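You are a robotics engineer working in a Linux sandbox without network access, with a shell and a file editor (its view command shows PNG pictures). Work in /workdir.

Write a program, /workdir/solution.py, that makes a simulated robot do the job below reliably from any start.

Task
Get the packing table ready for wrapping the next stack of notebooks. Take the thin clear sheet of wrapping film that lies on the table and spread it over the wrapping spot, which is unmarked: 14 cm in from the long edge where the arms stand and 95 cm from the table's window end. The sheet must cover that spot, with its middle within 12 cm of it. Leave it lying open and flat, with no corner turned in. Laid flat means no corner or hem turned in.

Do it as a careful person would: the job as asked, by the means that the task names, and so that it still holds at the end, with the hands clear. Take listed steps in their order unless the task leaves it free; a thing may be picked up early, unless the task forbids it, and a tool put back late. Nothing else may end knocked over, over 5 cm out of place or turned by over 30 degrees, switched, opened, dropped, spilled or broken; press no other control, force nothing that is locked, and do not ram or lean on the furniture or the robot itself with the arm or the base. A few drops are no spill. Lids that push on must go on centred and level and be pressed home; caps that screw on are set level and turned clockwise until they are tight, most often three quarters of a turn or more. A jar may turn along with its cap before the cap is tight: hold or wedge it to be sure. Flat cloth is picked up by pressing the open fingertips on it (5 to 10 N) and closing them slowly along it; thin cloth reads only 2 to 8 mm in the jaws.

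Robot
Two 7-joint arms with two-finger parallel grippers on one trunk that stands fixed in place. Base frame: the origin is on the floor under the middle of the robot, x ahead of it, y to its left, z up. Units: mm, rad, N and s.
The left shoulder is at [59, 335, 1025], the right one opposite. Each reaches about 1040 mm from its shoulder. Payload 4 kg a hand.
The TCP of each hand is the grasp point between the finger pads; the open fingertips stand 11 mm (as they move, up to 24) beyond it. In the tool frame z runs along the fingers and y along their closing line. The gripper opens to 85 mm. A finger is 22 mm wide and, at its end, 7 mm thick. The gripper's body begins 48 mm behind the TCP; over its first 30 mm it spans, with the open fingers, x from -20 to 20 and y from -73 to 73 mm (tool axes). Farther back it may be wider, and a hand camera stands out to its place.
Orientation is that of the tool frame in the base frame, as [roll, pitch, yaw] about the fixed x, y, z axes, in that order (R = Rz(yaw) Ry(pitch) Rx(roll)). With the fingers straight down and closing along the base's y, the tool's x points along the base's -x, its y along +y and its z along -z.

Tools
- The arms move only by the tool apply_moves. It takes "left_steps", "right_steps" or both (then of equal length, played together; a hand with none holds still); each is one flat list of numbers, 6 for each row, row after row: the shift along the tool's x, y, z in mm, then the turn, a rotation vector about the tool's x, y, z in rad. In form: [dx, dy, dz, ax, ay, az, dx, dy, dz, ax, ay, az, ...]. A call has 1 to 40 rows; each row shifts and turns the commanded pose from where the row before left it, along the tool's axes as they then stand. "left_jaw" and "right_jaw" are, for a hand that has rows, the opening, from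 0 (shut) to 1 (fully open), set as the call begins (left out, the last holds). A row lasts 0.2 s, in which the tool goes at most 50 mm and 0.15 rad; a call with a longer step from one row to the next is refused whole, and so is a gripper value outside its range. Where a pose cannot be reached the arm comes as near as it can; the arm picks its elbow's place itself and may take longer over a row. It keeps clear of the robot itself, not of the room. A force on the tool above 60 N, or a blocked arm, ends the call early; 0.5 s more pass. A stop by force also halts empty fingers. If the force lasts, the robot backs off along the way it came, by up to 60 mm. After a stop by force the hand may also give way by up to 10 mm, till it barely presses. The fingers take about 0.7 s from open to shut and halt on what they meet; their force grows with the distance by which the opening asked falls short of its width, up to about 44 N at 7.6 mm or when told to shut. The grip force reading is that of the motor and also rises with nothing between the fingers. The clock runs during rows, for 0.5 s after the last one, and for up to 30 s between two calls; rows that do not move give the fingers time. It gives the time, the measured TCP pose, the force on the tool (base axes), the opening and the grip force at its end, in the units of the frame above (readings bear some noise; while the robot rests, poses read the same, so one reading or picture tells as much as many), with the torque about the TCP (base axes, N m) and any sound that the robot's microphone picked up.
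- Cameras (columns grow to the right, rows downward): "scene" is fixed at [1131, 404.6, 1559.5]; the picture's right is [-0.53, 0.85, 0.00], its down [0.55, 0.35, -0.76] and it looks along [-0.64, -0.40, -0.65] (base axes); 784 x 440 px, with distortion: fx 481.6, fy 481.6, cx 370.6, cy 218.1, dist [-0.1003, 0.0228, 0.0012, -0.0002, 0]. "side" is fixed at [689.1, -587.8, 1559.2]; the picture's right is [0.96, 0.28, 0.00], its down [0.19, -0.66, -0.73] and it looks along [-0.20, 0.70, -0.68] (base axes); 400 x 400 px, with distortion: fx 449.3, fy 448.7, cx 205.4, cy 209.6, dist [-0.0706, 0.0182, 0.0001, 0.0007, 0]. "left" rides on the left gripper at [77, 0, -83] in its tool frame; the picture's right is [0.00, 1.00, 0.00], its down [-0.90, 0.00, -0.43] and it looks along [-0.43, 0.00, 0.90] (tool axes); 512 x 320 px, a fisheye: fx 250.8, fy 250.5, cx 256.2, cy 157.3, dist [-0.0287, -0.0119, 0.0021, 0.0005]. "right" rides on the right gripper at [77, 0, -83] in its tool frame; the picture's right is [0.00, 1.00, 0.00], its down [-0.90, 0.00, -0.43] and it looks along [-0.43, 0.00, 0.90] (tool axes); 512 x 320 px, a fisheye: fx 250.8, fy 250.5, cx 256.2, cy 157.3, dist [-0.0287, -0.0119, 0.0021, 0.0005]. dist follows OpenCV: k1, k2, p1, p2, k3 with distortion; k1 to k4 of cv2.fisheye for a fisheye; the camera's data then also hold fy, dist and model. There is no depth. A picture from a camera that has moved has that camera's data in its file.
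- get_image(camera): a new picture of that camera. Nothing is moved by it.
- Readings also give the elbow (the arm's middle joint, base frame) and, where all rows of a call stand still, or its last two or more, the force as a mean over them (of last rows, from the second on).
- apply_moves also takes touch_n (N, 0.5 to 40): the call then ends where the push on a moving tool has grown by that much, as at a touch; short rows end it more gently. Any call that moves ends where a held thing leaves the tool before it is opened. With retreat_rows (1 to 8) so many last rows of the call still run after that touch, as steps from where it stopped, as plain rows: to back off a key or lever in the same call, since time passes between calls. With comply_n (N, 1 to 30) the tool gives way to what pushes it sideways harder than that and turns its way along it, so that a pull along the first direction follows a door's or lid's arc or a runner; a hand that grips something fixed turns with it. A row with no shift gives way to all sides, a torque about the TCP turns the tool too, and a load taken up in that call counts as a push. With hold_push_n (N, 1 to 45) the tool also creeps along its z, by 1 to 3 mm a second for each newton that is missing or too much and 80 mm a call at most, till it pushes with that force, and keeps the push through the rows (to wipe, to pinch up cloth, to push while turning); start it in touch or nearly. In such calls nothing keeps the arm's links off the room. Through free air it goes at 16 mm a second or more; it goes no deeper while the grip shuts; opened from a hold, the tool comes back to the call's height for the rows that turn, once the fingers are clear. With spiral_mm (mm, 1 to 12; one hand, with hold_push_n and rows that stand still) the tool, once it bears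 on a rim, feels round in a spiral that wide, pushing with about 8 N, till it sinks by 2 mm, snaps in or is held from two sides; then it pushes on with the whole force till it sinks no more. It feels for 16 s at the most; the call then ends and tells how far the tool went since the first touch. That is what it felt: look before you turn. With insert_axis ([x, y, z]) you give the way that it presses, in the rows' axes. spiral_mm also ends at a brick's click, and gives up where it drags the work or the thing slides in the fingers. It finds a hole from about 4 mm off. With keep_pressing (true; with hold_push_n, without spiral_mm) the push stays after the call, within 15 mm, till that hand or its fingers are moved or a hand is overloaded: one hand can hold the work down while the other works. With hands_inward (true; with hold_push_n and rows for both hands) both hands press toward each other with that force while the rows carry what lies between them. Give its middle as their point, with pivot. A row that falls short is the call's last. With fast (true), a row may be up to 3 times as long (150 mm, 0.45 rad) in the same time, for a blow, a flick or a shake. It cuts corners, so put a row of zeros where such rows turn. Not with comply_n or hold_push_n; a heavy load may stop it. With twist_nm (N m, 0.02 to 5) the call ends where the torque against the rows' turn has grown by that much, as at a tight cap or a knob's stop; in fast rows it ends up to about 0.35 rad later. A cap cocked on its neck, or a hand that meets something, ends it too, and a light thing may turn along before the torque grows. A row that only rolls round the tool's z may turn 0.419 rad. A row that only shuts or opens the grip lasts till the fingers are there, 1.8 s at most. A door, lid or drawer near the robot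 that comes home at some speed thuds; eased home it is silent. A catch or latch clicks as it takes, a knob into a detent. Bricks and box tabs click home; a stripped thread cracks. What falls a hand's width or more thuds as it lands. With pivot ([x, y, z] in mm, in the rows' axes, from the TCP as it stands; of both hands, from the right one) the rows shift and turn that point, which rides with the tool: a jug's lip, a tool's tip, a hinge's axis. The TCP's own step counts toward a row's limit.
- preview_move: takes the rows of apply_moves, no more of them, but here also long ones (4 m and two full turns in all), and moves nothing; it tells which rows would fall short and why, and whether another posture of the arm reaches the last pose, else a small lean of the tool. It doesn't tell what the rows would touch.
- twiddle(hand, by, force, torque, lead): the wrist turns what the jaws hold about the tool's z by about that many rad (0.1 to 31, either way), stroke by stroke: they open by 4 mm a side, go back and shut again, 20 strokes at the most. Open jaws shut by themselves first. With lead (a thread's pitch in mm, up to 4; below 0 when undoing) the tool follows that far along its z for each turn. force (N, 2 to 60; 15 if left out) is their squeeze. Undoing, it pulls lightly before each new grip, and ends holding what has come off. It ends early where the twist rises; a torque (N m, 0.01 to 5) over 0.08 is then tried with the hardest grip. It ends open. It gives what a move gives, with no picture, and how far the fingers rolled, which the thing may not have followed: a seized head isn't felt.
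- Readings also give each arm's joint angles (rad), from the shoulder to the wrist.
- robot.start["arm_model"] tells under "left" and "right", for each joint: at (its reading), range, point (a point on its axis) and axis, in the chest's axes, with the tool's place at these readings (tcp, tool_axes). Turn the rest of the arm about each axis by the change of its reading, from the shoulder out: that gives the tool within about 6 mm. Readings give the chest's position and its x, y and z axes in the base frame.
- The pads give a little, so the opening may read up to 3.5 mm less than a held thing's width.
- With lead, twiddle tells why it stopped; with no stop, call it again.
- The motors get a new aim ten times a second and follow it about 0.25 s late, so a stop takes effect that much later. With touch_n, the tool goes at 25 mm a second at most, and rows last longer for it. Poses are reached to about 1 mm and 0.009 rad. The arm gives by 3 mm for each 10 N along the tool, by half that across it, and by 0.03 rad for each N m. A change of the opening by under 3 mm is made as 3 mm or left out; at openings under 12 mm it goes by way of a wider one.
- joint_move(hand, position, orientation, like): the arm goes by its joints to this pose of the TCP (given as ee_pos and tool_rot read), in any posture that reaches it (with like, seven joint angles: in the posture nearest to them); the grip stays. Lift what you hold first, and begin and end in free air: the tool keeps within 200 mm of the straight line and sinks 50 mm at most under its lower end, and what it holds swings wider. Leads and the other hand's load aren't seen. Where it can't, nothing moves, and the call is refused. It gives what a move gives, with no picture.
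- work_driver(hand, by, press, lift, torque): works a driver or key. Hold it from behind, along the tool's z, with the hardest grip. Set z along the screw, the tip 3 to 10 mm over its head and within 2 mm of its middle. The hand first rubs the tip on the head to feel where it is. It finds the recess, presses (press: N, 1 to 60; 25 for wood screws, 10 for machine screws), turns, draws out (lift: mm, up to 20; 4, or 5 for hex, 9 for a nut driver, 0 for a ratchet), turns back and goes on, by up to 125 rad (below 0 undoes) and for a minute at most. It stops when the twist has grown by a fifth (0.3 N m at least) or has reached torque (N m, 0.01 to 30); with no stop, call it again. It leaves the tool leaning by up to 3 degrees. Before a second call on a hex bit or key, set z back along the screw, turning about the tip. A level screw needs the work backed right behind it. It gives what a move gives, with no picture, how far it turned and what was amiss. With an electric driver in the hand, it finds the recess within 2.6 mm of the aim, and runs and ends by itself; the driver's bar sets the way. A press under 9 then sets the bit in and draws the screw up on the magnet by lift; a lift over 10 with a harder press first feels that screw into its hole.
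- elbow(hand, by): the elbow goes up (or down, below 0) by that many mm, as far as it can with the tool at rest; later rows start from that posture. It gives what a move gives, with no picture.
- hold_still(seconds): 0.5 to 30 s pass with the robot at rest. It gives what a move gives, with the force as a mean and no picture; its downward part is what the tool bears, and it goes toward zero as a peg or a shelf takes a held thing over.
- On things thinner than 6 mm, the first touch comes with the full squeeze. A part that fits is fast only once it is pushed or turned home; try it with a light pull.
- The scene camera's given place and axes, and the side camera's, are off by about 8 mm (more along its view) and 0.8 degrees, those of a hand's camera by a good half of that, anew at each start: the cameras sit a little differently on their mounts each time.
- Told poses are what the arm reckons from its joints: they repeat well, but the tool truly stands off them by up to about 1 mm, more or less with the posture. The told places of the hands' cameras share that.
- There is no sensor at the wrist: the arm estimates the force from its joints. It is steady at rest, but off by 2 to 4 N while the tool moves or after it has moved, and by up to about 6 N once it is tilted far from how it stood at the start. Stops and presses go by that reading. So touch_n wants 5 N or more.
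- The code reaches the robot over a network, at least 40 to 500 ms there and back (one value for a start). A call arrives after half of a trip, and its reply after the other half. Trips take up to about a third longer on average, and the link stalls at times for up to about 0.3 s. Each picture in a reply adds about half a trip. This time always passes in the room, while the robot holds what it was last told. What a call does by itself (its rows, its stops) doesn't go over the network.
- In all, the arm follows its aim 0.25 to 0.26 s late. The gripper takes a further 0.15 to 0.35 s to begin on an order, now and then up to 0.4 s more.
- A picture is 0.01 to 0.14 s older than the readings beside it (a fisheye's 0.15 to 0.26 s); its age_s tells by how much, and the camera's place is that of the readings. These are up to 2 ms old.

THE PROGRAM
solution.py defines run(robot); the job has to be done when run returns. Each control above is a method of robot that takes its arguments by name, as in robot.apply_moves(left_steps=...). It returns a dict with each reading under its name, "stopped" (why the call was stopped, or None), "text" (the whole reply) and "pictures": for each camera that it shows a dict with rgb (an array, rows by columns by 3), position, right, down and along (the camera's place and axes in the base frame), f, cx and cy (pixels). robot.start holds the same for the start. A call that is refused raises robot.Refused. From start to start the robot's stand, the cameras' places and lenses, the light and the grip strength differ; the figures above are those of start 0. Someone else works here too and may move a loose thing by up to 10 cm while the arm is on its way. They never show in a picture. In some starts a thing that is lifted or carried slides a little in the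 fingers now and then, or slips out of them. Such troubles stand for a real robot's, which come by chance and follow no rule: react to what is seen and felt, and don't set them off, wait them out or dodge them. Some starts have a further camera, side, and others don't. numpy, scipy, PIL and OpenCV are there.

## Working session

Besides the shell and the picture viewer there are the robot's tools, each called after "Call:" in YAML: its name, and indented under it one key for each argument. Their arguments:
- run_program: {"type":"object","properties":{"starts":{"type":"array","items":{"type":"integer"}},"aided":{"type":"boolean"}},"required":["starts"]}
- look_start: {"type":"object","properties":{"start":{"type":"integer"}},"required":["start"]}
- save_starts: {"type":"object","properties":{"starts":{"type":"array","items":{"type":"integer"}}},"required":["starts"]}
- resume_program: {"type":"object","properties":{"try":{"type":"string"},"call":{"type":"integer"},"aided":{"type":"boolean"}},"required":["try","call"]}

Start 0 reads:
time_s: 0.0
left_ee_pos: [411.8, 204.8, 1156.3]
left_tool_rot: [-3.14, 0.0, -3.142]
left_force: [0.0, 0.0, 0.0]
left_moment: [0.0, 0.0, 0.0]
left_opening: 85.0
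left_grip_force: 0.0
left_joint angles: [-0.258, 0.209, -0.771, 1.332, 0.145, 1.658, 2.651]
left_elbow: [138.1, 358.0, 1436.9]
right_ee_pos: [354.2, -127.3, 1164.7]
right_tool_rot: [3.142, 0.0, 3.14]
right_force: [0.0, 0.0, 0.0]
right_moment: [0.0, 0.0, 0.0]
right_opening: 85.0
right_grip_force: 0.0
right_joint angles: [0.602, 0.105, 0.003, 1.367, 0.0, 1.669, 2.541]
right_elbow: [100.0, -309.0, 1443.1]
chest position: [0.0, 0.1, 1024.8]
chest axes: [[1.0, 0.0, 0.0], [0.0, 1.0, 0.0], [0.0, 0.0, 1.0]]
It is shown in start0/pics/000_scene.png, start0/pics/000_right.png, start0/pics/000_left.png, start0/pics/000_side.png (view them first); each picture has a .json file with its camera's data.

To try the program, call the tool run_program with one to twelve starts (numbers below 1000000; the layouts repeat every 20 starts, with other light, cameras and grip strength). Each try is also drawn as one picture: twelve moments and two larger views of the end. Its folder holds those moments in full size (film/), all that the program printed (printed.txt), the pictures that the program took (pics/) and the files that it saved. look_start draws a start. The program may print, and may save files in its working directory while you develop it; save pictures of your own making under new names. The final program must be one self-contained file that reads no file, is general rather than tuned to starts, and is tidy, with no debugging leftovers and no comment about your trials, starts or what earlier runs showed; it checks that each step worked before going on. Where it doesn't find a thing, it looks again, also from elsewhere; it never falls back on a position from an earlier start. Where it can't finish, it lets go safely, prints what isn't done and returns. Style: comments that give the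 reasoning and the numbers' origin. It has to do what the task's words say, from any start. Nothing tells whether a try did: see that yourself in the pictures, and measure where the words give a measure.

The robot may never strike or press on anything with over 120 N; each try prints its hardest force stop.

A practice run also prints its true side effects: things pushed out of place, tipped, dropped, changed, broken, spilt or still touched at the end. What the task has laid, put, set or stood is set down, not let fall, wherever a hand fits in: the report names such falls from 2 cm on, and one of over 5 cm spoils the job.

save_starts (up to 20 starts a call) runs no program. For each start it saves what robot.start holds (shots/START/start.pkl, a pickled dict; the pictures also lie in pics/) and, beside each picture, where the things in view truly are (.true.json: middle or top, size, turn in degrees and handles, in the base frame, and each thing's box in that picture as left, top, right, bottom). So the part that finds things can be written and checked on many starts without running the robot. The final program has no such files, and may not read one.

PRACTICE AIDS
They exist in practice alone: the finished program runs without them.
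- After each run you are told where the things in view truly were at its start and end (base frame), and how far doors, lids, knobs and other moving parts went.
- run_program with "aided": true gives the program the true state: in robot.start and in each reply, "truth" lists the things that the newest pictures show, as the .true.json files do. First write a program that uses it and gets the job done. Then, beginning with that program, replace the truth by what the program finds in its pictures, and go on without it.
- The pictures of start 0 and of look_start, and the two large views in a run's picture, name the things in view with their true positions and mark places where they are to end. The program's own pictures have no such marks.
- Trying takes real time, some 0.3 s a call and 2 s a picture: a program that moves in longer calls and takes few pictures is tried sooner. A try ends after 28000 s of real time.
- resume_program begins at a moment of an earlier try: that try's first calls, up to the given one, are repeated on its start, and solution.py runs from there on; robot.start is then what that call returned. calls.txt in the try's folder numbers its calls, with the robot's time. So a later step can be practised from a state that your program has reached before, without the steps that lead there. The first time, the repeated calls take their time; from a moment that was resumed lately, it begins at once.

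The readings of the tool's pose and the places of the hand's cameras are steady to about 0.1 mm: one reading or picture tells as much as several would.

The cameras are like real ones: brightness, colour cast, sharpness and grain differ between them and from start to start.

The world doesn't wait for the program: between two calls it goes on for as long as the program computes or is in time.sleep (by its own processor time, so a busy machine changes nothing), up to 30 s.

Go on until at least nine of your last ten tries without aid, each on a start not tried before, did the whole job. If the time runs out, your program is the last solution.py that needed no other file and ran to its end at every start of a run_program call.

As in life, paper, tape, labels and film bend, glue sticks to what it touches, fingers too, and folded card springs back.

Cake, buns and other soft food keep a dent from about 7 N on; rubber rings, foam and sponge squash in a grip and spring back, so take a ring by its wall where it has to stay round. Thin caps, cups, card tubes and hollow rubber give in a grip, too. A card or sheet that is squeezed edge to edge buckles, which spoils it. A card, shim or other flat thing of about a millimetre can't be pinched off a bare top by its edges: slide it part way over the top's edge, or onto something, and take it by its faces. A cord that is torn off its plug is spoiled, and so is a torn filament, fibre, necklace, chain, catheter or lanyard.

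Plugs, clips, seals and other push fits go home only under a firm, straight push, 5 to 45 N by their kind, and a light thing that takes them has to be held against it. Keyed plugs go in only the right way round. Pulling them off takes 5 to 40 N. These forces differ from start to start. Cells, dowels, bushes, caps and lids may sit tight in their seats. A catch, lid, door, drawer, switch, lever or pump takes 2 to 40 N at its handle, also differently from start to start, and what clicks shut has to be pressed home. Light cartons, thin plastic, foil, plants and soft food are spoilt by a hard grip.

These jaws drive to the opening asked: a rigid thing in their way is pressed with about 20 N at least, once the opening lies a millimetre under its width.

```bash
cd /workdir; ls -laR . | head -60; cat start0/pics/*.json; nproc; python3 -V
```

```text
.:
total 16
drwxr-xr-x  4 agent agent 4096 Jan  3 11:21 .
drwxr-xr-x 22 root  root  4096 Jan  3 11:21 ..
drwxr-xr-x  2 agent agent 4096 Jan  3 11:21 pics
drwxr-xr-x  3 agent agent 4096 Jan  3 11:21 start0

./pics:
total 8
drwxr-xr-x 2 agent agent 4096 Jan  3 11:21 .
drwxr-xr-x 4 agent agent 4096 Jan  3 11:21 ..

./start0:
total 12
drwxr-xr-x 3 agent agent 4096 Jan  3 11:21 .
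drwxr-xr-x 4 agent agent 4096 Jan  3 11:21 ..
drwxr-xr-x 2 agent agent 4096 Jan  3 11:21 pics

./start0/pics:
total 1144
drwxr-xr-x 2 agent agent   4096 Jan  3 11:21 .
drwxr-xr-x 3 agent agent   4096 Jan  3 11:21 ..
-rw-r--r-- 1 agent agent    270 Jan  1  1970 000_left.json
-rw-r--r-- 1 agent agent 231094 Jan  1  1970 000_left.png
-rw-r--r-- 1 agent agent    270 Jan  1  1970 000_right.json
-rw-r--r-- 1 agent agent 236101 Jan  1  1970 000_right.png
-rw-r--r-- 1 agent agent    273 Jan  1  1970 000_scene.json
-rw-r--r-- 1 agent agent 469418 Jan  1  1970 000_scene.png
-rw-r--r-- 1 agent agent    273 Jan  1  1970 000_side.json
-rw-r--r-- 1 agent agent 201841 Jan  1  1970 000_side.png
{"position": [335.7, 204.5, 1239.2], "right": [0.001, 1.0, -0.0027], "down": [0.9027, 0.0003, 0.4303], "along": [0.4303, -0.0029, -0.9027], "f": 250.8, "cx": 256.2, "cy": 157.3, "fy": 250.5, "dist": [-0.0287, -0.0119, 0.0021, 0.0005], "model": "fisheye", "age_s": 0.207}{"position": [278.4, -127.4, 1246.8], "right": [0.0026, 1.0, -0.001], "down": [0.9028, -0.002, 0.4302], "along": [0.4302, -0.002, -0.9028], "f": 250.8, "cx": 256.2, "cy": 157.3, "fy": 250.5, "dist": [-0.0287, -0.0119, 0.0021, 0.0005], "model": "fisheye", "age_s": 0.227}{"position": [1131.0, 404.6, 1559.5], "right": [-0.5309, 0.8474, 0.0], "down": [0.5508, 0.3451, -0.76], "along": [-0.644, -0.4035, -0.6499], "f": 481.6, "cx": 370.6, "cy": 218.1, "fy": 481.6, "dist": [-0.1003, 0.0228, 0.0012, -0.0002, 0], "model": "radial", "age_s": 0.048}{"position": [689.1, -587.8, 1559.2], "right": [0.961, 0.2764, 0.0], "down": [0.1884, -0.6551, -0.7317], "along": [-0.2022, 0.7032, -0.6817], "f": 449.3, "cx": 205.4, "cy": 209.6, "fy": 448.7, "dist": [-0.0706, 0.0182, 0.0001, 0.0007, 0], "model": "radial", "age_s": 0.031}2
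Python 3.13.15
```

View /workdir/start0/pics/000_scene.png

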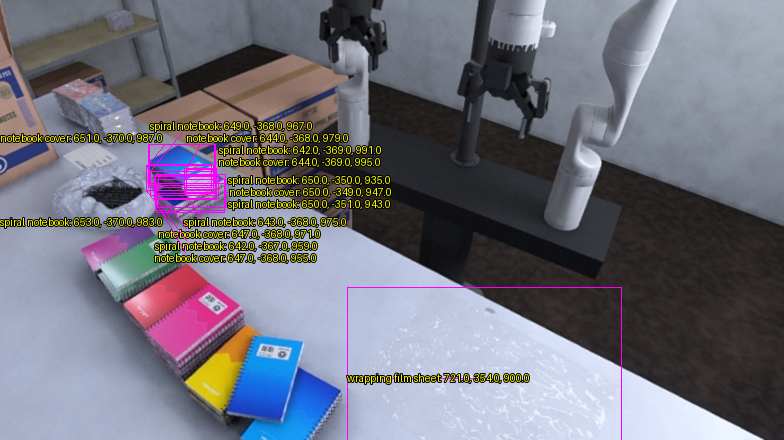

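View /workdir/start0/pics/000_right.png

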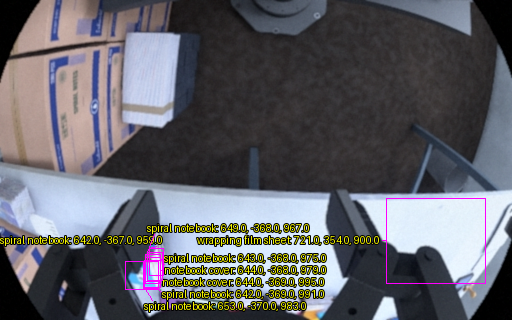

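View /workdir/start0/pics/000_left.png

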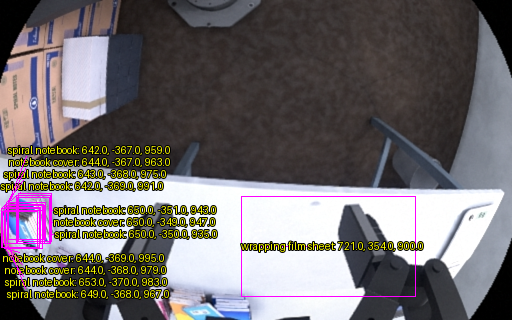

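View /workdir/start0/pics/000_side.png

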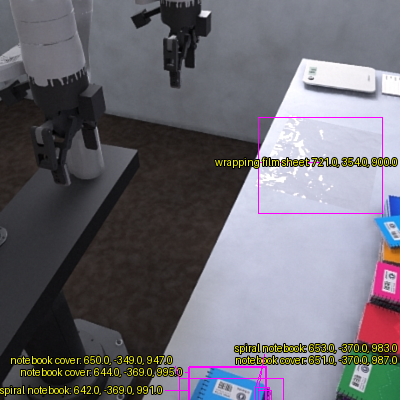

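Call:
save_starts:
  starts: [0,1,2,3,4,5,6,7,8,9,10,11,12,13,14,15,16,17,18,19]

```text
shots/0: start.pkl, pics/000_scene.true.json, pics/000_right.true.json, pics/000_left.true.json, pics/000_side.true.json
shots/1: start.pkl, pics/000_scene.true.json, pics/000_right.true.json, pics/000_left.true.json, pics/000_side.true.json
shots/2: start.pkl, pics/000_scene.true.json, pics/000_right.true.json, pics/000_left.true.json, pics/000_side.true.json
shots/3: start.pkl, pics/000_scene.true.json, pics/000_right.true.json, pics/000_left.true.json, pics/000_side.true.json
shots/4: start.pkl, pics/000_scene.true.json, pics/000_right.true.json, pics/000_left.true.json, pics/000_side.true.json
shots/5: start.pkl, pics/000_scene.true.json, pics/000_right.true.json, pics/000_left.true.json, pics/000_side.true.json
shots/6: start.pkl, pics/000_scene.true.json, pics/000_right.true.json, pics/000_left.true.json, pics/000_side.true.json
shots/7: start.pkl, pics/000_scene.true.json, pics/000_right.true.json, pics/000_left.true.json, pics/000_side.true.json
shots/8: start.pkl, pics/000_scene.true.json, pics/000_right.true.json, pics/000_left.true.json, pics/000_side.true.json
shots/9: start.pkl, pics/000_scene.true.json, pics/000_right.true.json, pics/000_left.true.json, pics/000_side.true.json
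shots/10: start.pkl, pics/000_scene.true.json, pics/000_right.true.json, pics/000_left.true.json, pics/000_side.true.json
shots/11: start.pkl, pics/000_scene.true.json, pics/000_right.true.json, pics/000_left.true.json, pics/000_side.true.json
shots/12: start.pkl, pics/000_scene.true.json, pics/000_right.true.json, pics/000_left.true.json, pics/000_side.true.json
shots/13: start.pkl, pics/000_scene.true.json, pics/000_right.true.json, pics/000_left.true.json, pics/000_side.true.json
shots/14: start.pkl, pics/000_scene.true.json, pics/000_right.true.json, pics/000_left.true.json, pics/000_side.true.json
shots/15: start.pkl, pics/000_scene.true.json, pics/000_right.true.json, pics/000_left.true.json, pics/000_side.true.json
shots/16: start.pkl, pics/000_scene.true.json, pics/000_right.true.json, pics/000_left.true.json, pics/000_side.true.json
shots/17: start.pkl, pics/000_scene.true.json, pics/000_right.true.json, pics/000_left.true.json, pics/000_side.true.json
shots/18: start.pkl, pics/000_scene.true.json, pics/000_right.true.json, pics/000_left.true.json, pics/000_side.true.json
shots/19: start.pkl, pics/000_scene.true.json, pics/000_right.true.json, pics/000_left.true.json, pics/000_side.true.json
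```

Call:
look_start:
  start: 1

```text
time_s: 0.0
left_ee_pos: [301.6, 224.5, 1226.6]
left_tool_rot: [-3.141, 0.0, -3.142]
left_force: [0.0, 0.0, 0.0]
left_moment: [0.0, 0.0, 0.0]
left_opening: 85.2
left_grip_force: 0.1
left_joint angles: [0.66, -0.096, 0.215, 1.365, 0.021, 1.869, 2.704]
left_elbow: [33.0, 357.9, 1444.1]
right_ee_pos: [441.3, -128.3, 1136.0]
right_tool_rot: [3.141, 0.0, -3.141]
right_force: [0.0, 0.0, 0.0]
right_moment: [0.0, 0.0, 0.0]
right_opening: 85.2
right_grip_force: 0.0
right_joint angles: [0.183, 0.318, -0.45, 1.222, 0.136, 1.632, 2.536]
right_elbow: [186.9, -312.0, 1425.0]
chest position: [-0.0, 0.0, 1024.6]
chest axes: [[1.0, 0.0, 0.0], [0.0, 1.0, 0.0], [0.0, 0.0, 1.0]]
pictures: runs/002_start1/pics/000_scene.png, runs/002_start1/pics/000_right.png, runs/002_start1/pics/000_left.png, runs/002_start1/pics/000_side.png
```

```bash
cd /workdir; cat shots/0/pics/000_scene.true.json; echo; python3 -c "
import pickle,json,glob
s=pickle.load(open('shots/0/start.pkl','rb'))
for k,v in s.items():
    if k=='pictures':
        for c,p in v.items(): print(c,{a:(b if a!='rgb' else b.shape) for a,b in p.items()})
    else: print(k,v)
for i in range(20):
    s=pickle.load(open(f'shots/{i}/start.pkl','rb'))
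    t=json.load(open(f'shots/{i}/pics/000_scene.true.json'))
    print(i,list(s['pictures']),s['pictures']['scene']['position'],s['pictures']['scene']['along'], s['pictures'].get('side',{}).get('position'))
"
```

```text
{"time_s": 0.0, "things": [{"name": "wrapping film sheet", "centre": [721.0, 354.0, 900.0], "corners": [[867.0, 506.0, 900.0], [612.0, 533.0, 900.0], [576.0, 201.0, 900.0], [831.0, 174.0, 900.0]], "top_z": 900.0, "own_corners": [[612.0, 533.0, 900.0], [576.0, 201.0, 900.0], [831.0, 174.0, 900.0], [867.0, 506.0, 900.0]], "lies_open": 1.0, "box": [347, 287, 621, 469]}, {"name": "wrapping spot", "top": [669.0, -38.0, 900.0], "size": [300.0, 230.0], "yaw": -94.0}, {"name": "notebook cover", "centre": [644.0, -369.0, 995.0], "handles": [[682.0, -372.0, 995.0]], "moves": "turns", "axis": [-0.08, -1.0, 0.0], "pivot": [607.0, -366.0, 992.0], "now": -0.0, "shut_open": [0.0, 185.0], "box": [149, 144, 214, 183]}, {"name": "spiral notebook", "centre": [642.0, -369.0, 991.0], "size": [80.0, 124.0, 7.0], "yaw": 175.0, "tilt": 0, "foot_top_z": [987.0, 994.0], "box": [148, 144, 215, 185]}, {"name": "notebook cover", "centre": [644.0, -368.0, 979.0], "handles": [[682.0, -371.0, 979.0]], "moves": "turns", "axis": [-0.08, -1.0, 0.0], "pivot": [607.0, -365.0, 976.0], "now": -0.0, "shut_open": [0.0, 185.0], "box": [186, 169, 215, 189]}, {"name": "spiral notebook", "centre": [643.0, -368.0, 975.0], "size": [80.0, 124.0, 7.0], "yaw": 175.0, "tilt": 0, "foot_top_z": [971.0, 978.0], "box": [184, 168, 216, 192]}, {"name": "notebook cover", "centre": [651.0, -370.0, 987.0], "handles": [[613.0, -367.0, 987.0]], "moves": "turns", "axis": [0.07, 1.0, 0.0], "pivot": [688.0, -373.0, 984.0], "now": -0.0, "shut_open": [0.0, 185.0], "box": [148, 164, 211, 187]}, {"name": "spiral notebook",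 "centre": [653.0, -370.0, 983.0], "size": [80.0, 124.0, 7.0], "yaw": 176.0, "tilt": 0, "foot_top_z": [979.0, 986.0], "box": [146, 165, 213, 190]}, {"name": "notebook cover", "centre": [647.0, -368.0, 971.0], "handles": [[609.0, -365.0, 971.0]], "moves": "turns", "axis": [0.09, 1.0, 0.0], "pivot": [684.0, -371.0, 968.0], "now": -0.0, "shut_open": [0.0, 185.0], "box": [158, 175, 215, 193]}, {"name": "notebook cover", "centre": [644.0, -367.0, 963.0], "handles": [[682.0, -370.0, 963.0]], "moves": "turns", "axis": [-0.09, -1.0, 0.0], "pivot": [607.0, -364.0, 960.0], "now": -0.0, "shut_open": [0.0, 185.0]}, {"name": "spiral notebook", "centre": [642.0, -367.0, 959.0], "size": [80.0, 124.0, 7.0], "yaw": 175.0, "tilt": 0, "foot_top_z": [955.0, 962.0], "box": [155, 175, 218, 198]}, {"name": "spiral notebook", "centre": [649.0, -368.0, 967.0], "size": [80.0, 124.0, 7.0], "yaw": 175.0, "tilt": 0, "foot_top_z": [963.0, 970.0], "box": [150, 171, 215, 195]}, {"name": "notebook cover", "centre": [650.0, -349.0, 947.0], "handles": [[656.0, -311.0, 947.0]], "moves": "turns", "axis": [0.99, -0.15, 0.0], "pivot": [645.0, -385.0, 944.0], "now": -0.0, "shut_open": [0.0, 185.0], "box": [155, 174, 225, 207]}, {"name": "spiral notebook", "centre": [650.0, -351.0, 943.0], "size": [80.0, 124.0, 7.0], "yaw": 82.0, "tilt": 0, "foot_top_z": [939.0, 946.0], "box": [155, 179, 224, 210]}, {"name": "notebook cover", "centre": [647.0, -368.0, 955.0], "handles": [[609.0, -364.0, 955.0]], "moves": "turns", "axis": [0.08, 1.0, 0.0], "pivot": [684.0, -370.0, 952.0], "now": -0.0, "shut_open": [0.0, 185.0], "box": [154, 176, 216, 199]}, {"name": "spiral notebook", "centre": [650.0, -350.0, 935.0], "size": [80.0, 124.0, 7.0], "yaw": 81.0, "tilt": 0, "foot_top_z": [932.0, 938.0], "box": [156, 183, 224, 212]}]}
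stopped None
text time_s: 0.0
left_ee_pos: [411.8, 204.8, 1156.3]
left_tool_rot: [-3.14, 0.0, -3.142]
left_force: [0.0, 0.0, 0.0]
left_moment: [0.0, 0.0, 0.0]
left_opening: 85.0
left_grip_force: 0.0
left_joint angles: [-0.258, 0.209, -0.771, 1.332, 0.145, 1.658, 2.651]
left_elbow: [138.1, 358.0, 1436.9]
right_ee_pos: [354.2, -127.3, 1164.7]
right_tool_rot: [3.142, 0.0, 3.14]
right_force: [0.0, 0.0, 0.0]
right_moment: [0.0, 0.0, 0.0]
right_opening: 85.0
right_grip_force: 0.0
right_joint angles: [0.602, 0.105, 0.003, 1.367, 0.0, 1.669, 2.541]
right_elbow: [100.0, -309.0, 1443.1]
chest position: [0.0, 0.1, 1024.8]
chest axes: [[1.0, 0.0, 0.0], [0.0, 1.0, 0.0], [0.0, 0.0, 1.0]]
time_s 0.0
left_ee_pos [411.8, 204.8, 1156.3]
left_tool_rot [-3.14, 0.0, -3.142]
left_force [0.0, 0.0, 0.0]
left_moment [0.0, 0.0, 0.0]
left_opening 85.0
left_grip_force 0.0
left_joint angles [-0.258, 0.209, -0.771, 1.332, 0.145, 1.658, 2.651]
left_elbow [138.1, 358.0, 1436.9]
right_ee_pos [354.2, -127.3, 1164.7]
right_tool_rot [3.142, 0.0, 3.14]
right_force [0.0, 0.0, 0.0]
right_moment [0.0, 0.0, 0.0]
right_opening 85.0
right_grip_force 0.0
right_joint angles [0.602, 0.105, 0.003, 1.367, 0.0, 1.669, 2.541]
right_elbow [100.0, -309.0, 1443.1]
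chest position [0.0, 0.1, 1024.8]
chest axes [[1.0, 0.0, 0.0], [0.0, 1.0, 0.0], [0.0, 0.0, 1.0]]
scene {'position': array([1131. ,  404.6, 1559.5]), 'right': array([-0.5309,  0.8474,  0.    ]), 'down': array([ 0.5508,  0.3451, -0.76  ]), 'along': array([-0.644 , -0.4035, -0.6499]), 'f': 481.6, 'cx': 370.6, 'cy': 218.1, 'fy': 481.6, 'dist': array([-0.1003,  0.0228,  0.0012, -0.0002,  0.    ]), 'model': 'radial', 'age_s': 0.048, 'rgb': (440, 784, 3)}
right {'position': array([ 278.4, -127.4, 1246.8]), 'right': array([ 0.0026,  1.    , -0.001 ]), 'down': array([ 0.9028, -0.002 ,  0.4302]), 'along': array([ 0.4302, -0.002 , -0.9028]), 'f': 250.8, 'cx': 256.2, 'cy': 157.3, 'fy': 250.5, 'dist': array([-0.0287, -0.0119,  0.0021,  0.0005]), 'model': 'fisheye', 'age_s': 0.227, 'rgb': (320, 512, 3)}
left {'position': array([ 335.7,  204.5, 1239.2]), 'right': array([ 0.001 ,  1.    , -0.0027]), 'down': array([9.027e-01, 3.000e-04, 4.303e-01]), 'along': array([ 0.4303, -0.0029, -0.9027]), 'f': 250.8, 'cx': 256.2, 'cy': 157.3, 'fy': 250.5, 'dist': array([-0.0287, -0.0119,  0.0021,  0.0005]), 'model': 'fisheye', 'age_s': 0.207, 'rgb': (320, 512, 3)}
side {'position': array([ 689.1, -587.8, 1559.2]), 'right': array([0.961 , 0.2764, 0.    ]), 'down': array([ 0.1884, -0.6551, -0.7317]), 'along': array([-0.2022,  0.7032, -0.6817]), 'f': 449.3, 'cx': 205.4, 'cy': 209.6, 'fy': 448.7, 'dist': array([-0.0706,  0.0182,  0.0001,  0.0007,  0.    ]), 'model': 'radial', 'age_s': 0.031, 'rgb': (400, 400, 3)}
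arm_model {'left': {'at': [-0.25848, 0.20909, -0.77161, 1.33116, 0.14469, 1.65719, 2.65203], 'range': [[-3.05433, 3.05433], [-2.19911, 2.19911], [-3.05433, 3.05433], [0.03491, 2.53073], [-3.05433, 3.05433], [-2.04204, 2.04204], [-3.05433, 3.05433]], 'point': [[60.0, 330.0, -128.4], [58.6, 335.2, 0.0], [99.2, 352.5, 205.8], [138.4, 358.2, 412.5], [318.6, 255.1, 431.7], [411.7, 205.3, 441.0], [411.7, 204.9, 273.6]], 'axis': [[0.0, 0.0, -1.0], [-0.2557, 0.9668, 0.0], [0.2006, 0.0531, 0.9782], [0.4762, 0.8674, -0.1447], [0.8793, -0.4681, 0.0877], [0.47, 0.8827, -0.0011], [0.0007, -0.0016, -1.0]], 'slides': [False, False, False, False, False, False, False], 'tcp': [411.8, 204.7, 131.5], 'tool_axes': [[-1.0, -0.0003, -0.0007], [-0.0003, 1.0, -0.0016], [0.0007, -0.0016, -1.0]]}, 'right': {'at': [0.60284, 0.10559, 0.00367, 1.36712, 0.0, 1.66871, 2.54102], 'range': [[-3.05433, 3.05433], [-2.19911, 2.19911], [-3.05433, 3.05433], [0.03491, 2.53073], [-3.05433, 3.05433], [-2.04204, 2.04204], [-3.05433, 3.05433]], 'point': [[60.0, -330.0, -128.4], [63.0, -334.4, 0.0], [84.9, -327.1, 209.2], [99.6, -309.3, 418.4], [267.3, -187.0, 438.8], [354.2, -127.4, 449.2], [354.2, -127.3, 281.8]], 'axis': [[0.0, 0.0, 1.0], [-0.567, 0.8238, 0.0], [-0.0868, -0.0597, -0.9944], [-0.564, 0.8258, -0.0004], [-0.8218, -0.5613, -0.098], [-0.564, 0.8258, -0.0004], [-0.0003, 0.0002, 1.0]], 'slides': [False, False, False, False, False, False, False], 'tcp': [354.2, -127.3, 139.7], 'tool_axes': [[-1.0, 0.0013, -0.0003], [0.0013, 1.0, -0.0002], [0.0003, -0.0002, -1.0]]}}
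0 ['scene', 'right', 'left', 'side'] [1131.   404.6 1559.5] [-0.644  -0.4035 -0.6499] [ 689.1 -587.8 1559.2]
1 ['scene', 'right', 'left', 'side'] [ 987.6 -429.8 1527.1] [-0.5496  0.5441 -0.6339] [ 822.2  656.4 1586. ]
2 ['scene', 'right', 'left', 'side'] [1213.3  -59.2 1510.1] [-0.7889  0.1718 -0.59  ] [1086.1  886.2 1700.3]
3 ['scene', 'right', 'left', 'side'] [1213.6  178.2 1583.8] [-0.7295 -0.0322 -0.6832] [ 627.7 -545.4 1516.6]
4 ['scene', 'right', 'left', 'side'] [1080.9   56.4 1719.8] [-0.5988 -0.0025 -0.8009] [ 999.  -858.6 1681.9]
5 ['scene', 'right', 'left', 'side'] [1026.   298.9 1692.2] [-0.5705 -0.2877 -0.7692] [ 769.3 -345.1 1733.6]
6 ['scene', 'right', 'left', 'side'] [1055.5  205.9 1693.8] [-0.6164 -0.1705 -0.7688] [ 980.5 -464.9 1514.5]
7 ['scene', 'right', 'left', 'side'] [1214.7   11.  1566.2] [-0.7265  0.1162 -0.6772] [ 901.7  659.7 1566.2]
8 ['scene', 'right', 'left', 'side'] [ 945.6 -243.9 1677.6] [-0.4325  0.4069 -0.8046] [ 813.8  667.2 1677.9]
9 ['scene', 'right', 'left', 'side'] [ 870.8  625.4 1519. ] [-0.3955 -0.6754 -0.6224] [ 852.9 -354.  1732.4]
10 ['scene', 'right', 'left', 'side'] [1224.7 -106.  1547.4] [-0.7526  0.1824 -0.6328] [ 957.2  576.7 1547.2]
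11 ['scene', 'right', 'left', 'side'] [1046.3 -419.4 1529.8] [-0.5551  0.5187 -0.6502] [1067.4  548.9 1530.1]
12 ['scene', 'right', 'left', 'side'] [1081.5  583.  1482.7] [-0.5869 -0.5656 -0.5793] [1228.7 -186.2 1483.3]
13 ['scene', 'right', 'left', 'side'] [1027.3 -249.1 1682.8] [-0.5392  0.2672 -0.7987] [ 825.8 -870.5 1794.7]
14 ['scene', 'right', 'left', 'side'] [1218.7  113.3 1542. ] [-0.7935 -0.0509 -0.6064] [ 759.1  681.5 1541.5]
15 ['scene', 'right', 'left', 'side'] [1128.6 -304.8 1573.4] [-0.622   0.3997 -0.6734] [ 934.8  623.5 1573.4]
16 ['scene', 'right', 'left', 'side'] [ 788.6 -595.6 1513. ] [-0.3496  0.6912 -0.6324] [ 995.3  216.2 1725.4]
17 ['scene', 'right', 'left', 'side'] [1101.4  254.5 1684.1] [-0.621  -0.1744 -0.7641] [ 792.4 -639.3 1945.5]
18 ['scene', 'right', 'left', 'side'] [1163.6  458.  1454.9] [-0.6812 -0.4933 -0.541 ] [1003.8 -206.8 1725.9]
19 ['scene', 'right', 'left', 'side'] [1041.5  581.2 1545.3] [-0.5369 -0.5454 -0.6437] [1399.   120.3 1899.1]
```

```bash
cd /workdir; python3 -c "
import pickle,json,glob
import numpy as np
for i in range(20):
    d={}
    for f in glob.glob(f'shots/{i}/pics/*.true.json'):
        for t in json.load(open(f))['things']:
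            d.setdefault(t['name'],t)
    print(i,[k for k in d if 'notebook' not in k])
    f=d.get('wrapping film sheet'); s=d.get('wrapping spot'); n=d.get('spiral notebook')
    if f:
        c=np.array(f['own_corners']); print('   film',f['centre'],f['own_corners'],np.linalg.norm(c-np.roll(c,1,0),axis=1).round(),f['lies_open'],f['top_z'])
    print('   spot',s, n and n['centre'])
"
mkdir -p dev; python3 -c "
import pickle,numpy as np,cv2
for cam in ['scene','side','left','right']:
    ims=[pickle.load(open(f'shots/{i}/start.pkl','rb'))['pictures'][cam]['rgb'] for i in range(20)]
    print(set(x.shape for x in ims))
    ims=[cv2.resize(x,(ims[0].shape[1],ims[0].shape[0])) for x in ims]
    if cam=='scene':
        for k in range(4):
            sub=ims[k*6:k*6+6]
            while len(sub)<6: sub.append(0*ims[0])
            cv2.imwrite(f'dev/m_{cam}{k}.png',np.vstack([np.hstack(sub[j*2:j*2+2]) for j in range(3)])[...,::-1])
    else:
        cv2.imwrite(f'dev/m_{cam}.png',np.vstack([np.hstack(ims[j*5:j*5+5]) for j in range(4)])[...,::-1])
"
```

```text
0 ['wrapping film sheet', 'wrapping spot']
   film [721.0, 354.0, 900.0] [[612.0, 533.0, 900.0], [576.0, 201.0, 900.0], [831.0, 174.0, 900.0], [867.0, 506.0, 900.0]] [256. 334. 256. 334.] 1.0 900.0
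   spot {'name': 'wrapping spot', 'top': [669.0, -38.0, 900.0], 'size': [300.0, 230.0], 'yaw': -94.0} [642.0, -369.0, 991.0]
1 ['wrapping film sheet', 'wrapping spot']
   film [651.0, 389.0, 900.0] [[516.0, 551.0, 900.0], [530.0, 217.0, 900.0], [785.0, 228.0, 900.0], [772.0, 561.0, 900.0]] [256. 334. 255. 333.] 1.0 900.0
   spot {'name': 'wrapping spot', 'top': [657.0, -6.0, 900.0], 'size': [300.0, 230.0], 'yaw': -85.0} [680.0, -337.0, 991.0]
2 ['wrapping film sheet', 'wrapping spot']
   film [661.0, 377.0, 900.0] [[535.0, 546.0, 900.0], [531.0, 212.0, 900.0], [787.0, 209.0, 900.0], [791.0, 543.0, 900.0]] [256. 334. 256. 334.] 1.0 900.0
   spot {'name': 'wrapping spot', 'top': [647.0, -17.0, 900.0], 'size': [300.0, 230.0], 'yaw': -88.0} [653.0, -350.0, 991.0]
3 ['wrapping film sheet', 'wrapping spot']
   film [679.0, 448.0, 900.0] [[540.0, 605.0, 900.0], [563.0, 272.0, 900.0], [819.0, 291.0, 900.0], [795.0, 624.0, 900.0]] [256. 334. 257. 334.] 1.0 900.0
   spot {'name': 'wrapping spot', 'top': [698.0, 53.0, 900.0], 'size': [300.0, 230.0], 'yaw': -84.0} None
4 ['wrapping film sheet', 'wrapping spot']
   film [725.0, 337.0, 900.0] [[619.0, 519.0, 900.0], [577.0, 187.0, 900.0], [831.0, 155.0, 900.0], [873.0, 487.0, 900.0]] [256. 335. 256. 335.] 1.0 900.0
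   spot {'name': 'wrapping spot', 'top': [666.0, -54.0, 900.0], 'size': [300.0, 230.0], 'yaw': -95.0} [633.0, -384.0, 991.0]
5 ['wrapping film sheet', 'wrapping spot']
   film [646.0, 369.0, 900.0] [[515.0, 534.0, 900.0], [521.0, 200.0, 900.0], [777.0, 204.0, 900.0], [771.0, 538.0, 900.0]] [256. 334. 256. 334.] 1.0 900.0
   spot {'name': 'wrapping spot', 'top': [643.0, -26.0, 900.0], 'size': [300.0, 230.0], 'yaw': -87.0} [657.0, -358.0, 991.0]
6 ['wrapping film sheet', 'wrapping spot']
   film [667.0, 365.0, 900.0] [[547.0, 537.0, 900.0], [532.0, 203.0, 900.0], [788.0, 192.0, 900.0], [802.0, 526.0, 900.0]] [255. 334. 256. 334.] 1.0 900.0
   spot {'name': 'wrapping spot', 'top': [641.0, -30.0, 900.0], 'size': [300.0, 230.0], 'yaw': -90.0} [636.0, -362.0, 991.0]
7 ['wrapping film sheet', 'wrapping spot']
   film [680.0, 408.0, 900.0] [[546.0, 570.0, 900.0], [559.0, 237.0, 900.0], [814.0, 246.0, 900.0], [802.0, 580.0, 900.0]] [256. 333. 255. 334.] 1.0 900.0
   spot {'name': 'wrapping spot', 'top': [685.0, 13.0, 900.0], 'size': [300.0, 230.0], 'yaw': -86.0} [707.0, -318.0, 991.0]
8 ['wrapping film sheet', 'wrapping spot']
   film [678.0, 488.0, 900.0] [[539.0, 646.0, 900.0], [561.0, 313.0, 900.0], [817.0, 330.0, 900.0], [795.0, 663.0, 900.0]] [257. 334. 257. 334.] 1.0 900.0
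   spot {'name': 'wrapping spot', 'top': [694.0, 93.0, 900.0], 'size': [300.0, 230.0], 'yaw': -84.0} [725.0, -238.0, 991.0]
9 ['wrapping film sheet', 'wrapping spot']
   film [689.0, 312.0, 900.0] [[573.0, 488.0, 900.0], [549.0, 155.0, 900.0], [805.0, 137.0, 900.0], [828.0, 470.0, 900.0]] [256. 334. 257. 334.] 1.0 900.0
   spot {'name': 'wrapping spot', 'top': [651.0, -81.0, 900.0], 'size': [300.0, 230.0], 'yaw': -92.0} [637.0, -413.0, 991.0]
10 ['wrapping film sheet', 'wrapping spot']
   film [699.0, 331.0, 900.0] [[591.0, 512.0, 900.0], [553.0, 180.0, 900.0], [807.0, 151.0, 900.0], [845.0, 483.0, 900.0]] [256. 334. 256. 334.] 1.0 900.0
   spot {'name': 'wrapping spot', 'top': [644.0, -60.0, 900.0], 'size': [300.0, 230.0], 'yaw': -94.0} [616.0, -391.0, 991.0]
11 ['wrapping film sheet', 'wrapping spot']
   film [706.0, 378.0, 900.0] [[578.0, 545.0, 900.0], [578.0, 211.0, 900.0], [834.0, 210.0, 900.0], [834.0, 544.0, 900.0]] [256. 334. 256. 334.] 1.0 900.0
   spot {'name': 'wrapping spot', 'top': [695.0, -17.0, 900.0], 'size': [300.0, 230.0], 'yaw': -88.0} [703.0, -349.0, 991.0]
12 ['wrapping film sheet', 'wrapping spot']
   film [710.0, 393.0, 900.0] [[594.0, 569.0, 900.0], [569.0, 236.0, 900.0], [825.0, 217.0, 900.0], [850.0, 550.0, 900.0]] [257. 334. 257. 334.] 1.0 900.0
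   spot {'name': 'wrapping spot', 'top': [670.0, 0.0, 900.0], 'size': [300.0, 230.0], 'yaw': -92.0} [655.0, -332.0, 991.0]
13 ['wrapping film sheet', 'wrapping spot']
   film [696.0, 284.0, 900.0] [[588.0, 464.0, 900.0], [550.0, 132.0, 900.0], [804.0, 103.0, 900.0], [843.0, 435.0, 900.0]] [257. 334. 256. 334.] 1.0 900.0
   spot {'name': 'wrapping spot', 'top': [641.0, -108.0, 900.0], 'size': [300.0, 230.0], 'yaw': -94.0} [612.0, -439.0, 991.0]
14 ['wrapping film sheet', 'wrapping spot']
   film [681.0, 353.0, 900.0] [[566.0, 529.0, 900.0], [541.0, 196.0, 900.0], [796.0, 177.0, 900.0], [821.0, 510.0, 900.0]] [256. 334. 256. 334.] 1.0 900.0
   spot {'name': 'wrapping spot', 'top': [642.0, -40.0, 900.0], 'size': [300.0, 230.0], 'yaw': -92.0} [626.0, -372.0, 991.0]
15 ['wrapping film sheet', 'wrapping spot']
   film [735.0, 361.0, 900.0] [[614.0, 533.0, 900.0], [600.0, 199.0, 900.0], [856.0, 189.0, 900.0], [869.0, 523.0, 900.0]] [255. 334. 256. 334.] 1.0 900.0
   spot {'name': 'wrapping spot', 'top': [709.0, -33.0, 900.0], 'size': [300.0, 230.0], 'yaw': -90.0} None
16 ['wrapping film sheet', 'wrapping spot']
   film [675.0, 338.0, 900.0] [[556.0, 511.0, 900.0], [538.0, 178.0, 900.0], [793.0, 164.0, 900.0], [812.0, 498.0, 900.0]] [256. 333. 255. 335.] 1.0 900.0
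   spot {'name': 'wrapping spot', 'top': [643.0, -56.0, 900.0], 'size': [300.0, 230.0], 'yaw': -91.0} [634.0, -388.0, 991.0]
17 ['wrapping film sheet', 'wrapping spot']
   film [706.0, 414.0, 900.0] [[579.0, 582.0, 900.0], [576.0, 248.0, 900.0], [832.0, 246.0, 900.0], [835.0, 580.0, 900.0]] [256. 334. 256. 334.] 1.0 900.0
   spot {'name': 'wrapping spot', 'top': [692.0, 19.0, 900.0], 'size': [300.0, 230.0], 'yaw': -88.0} [699.0, -313.0, 991.0]
18 ['wrapping film sheet', 'wrapping spot']
   film [716.0, 326.0, 900.0] [[601.0, 502.0, 900.0], [575.0, 169.0, 900.0], [831.0, 149.0, 900.0], [856.0, 482.0, 900.0]] [256. 334. 257. 334.] 1.0 900.0
   spot {'name': 'wrapping spot', 'top': [676.0, -67.0, 900.0], 'size': [300.0, 230.0], 'yaw': -92.0} [659.0, -399.0, 991.0]
19 ['wrapping film sheet', 'wrapping spot']
   film [691.0, 416.0, 900.0] [[560.0, 580.0, 900.0], [566.0, 246.0, 900.0], [822.0, 251.0, 900.0], [816.0, 585.0, 900.0]] [256. 334. 256. 334.] 1.0 900.0
   spot {'name': 'wrapping spot', 'top': [689.0, 21.0, 900.0], 'size': [300.0, 230.0], 'yaw': -87.0} None
{(440, 784, 3)}
{(400, 400, 3)}
{(320, 512, 3)}
{(320, 512, 3)}
```

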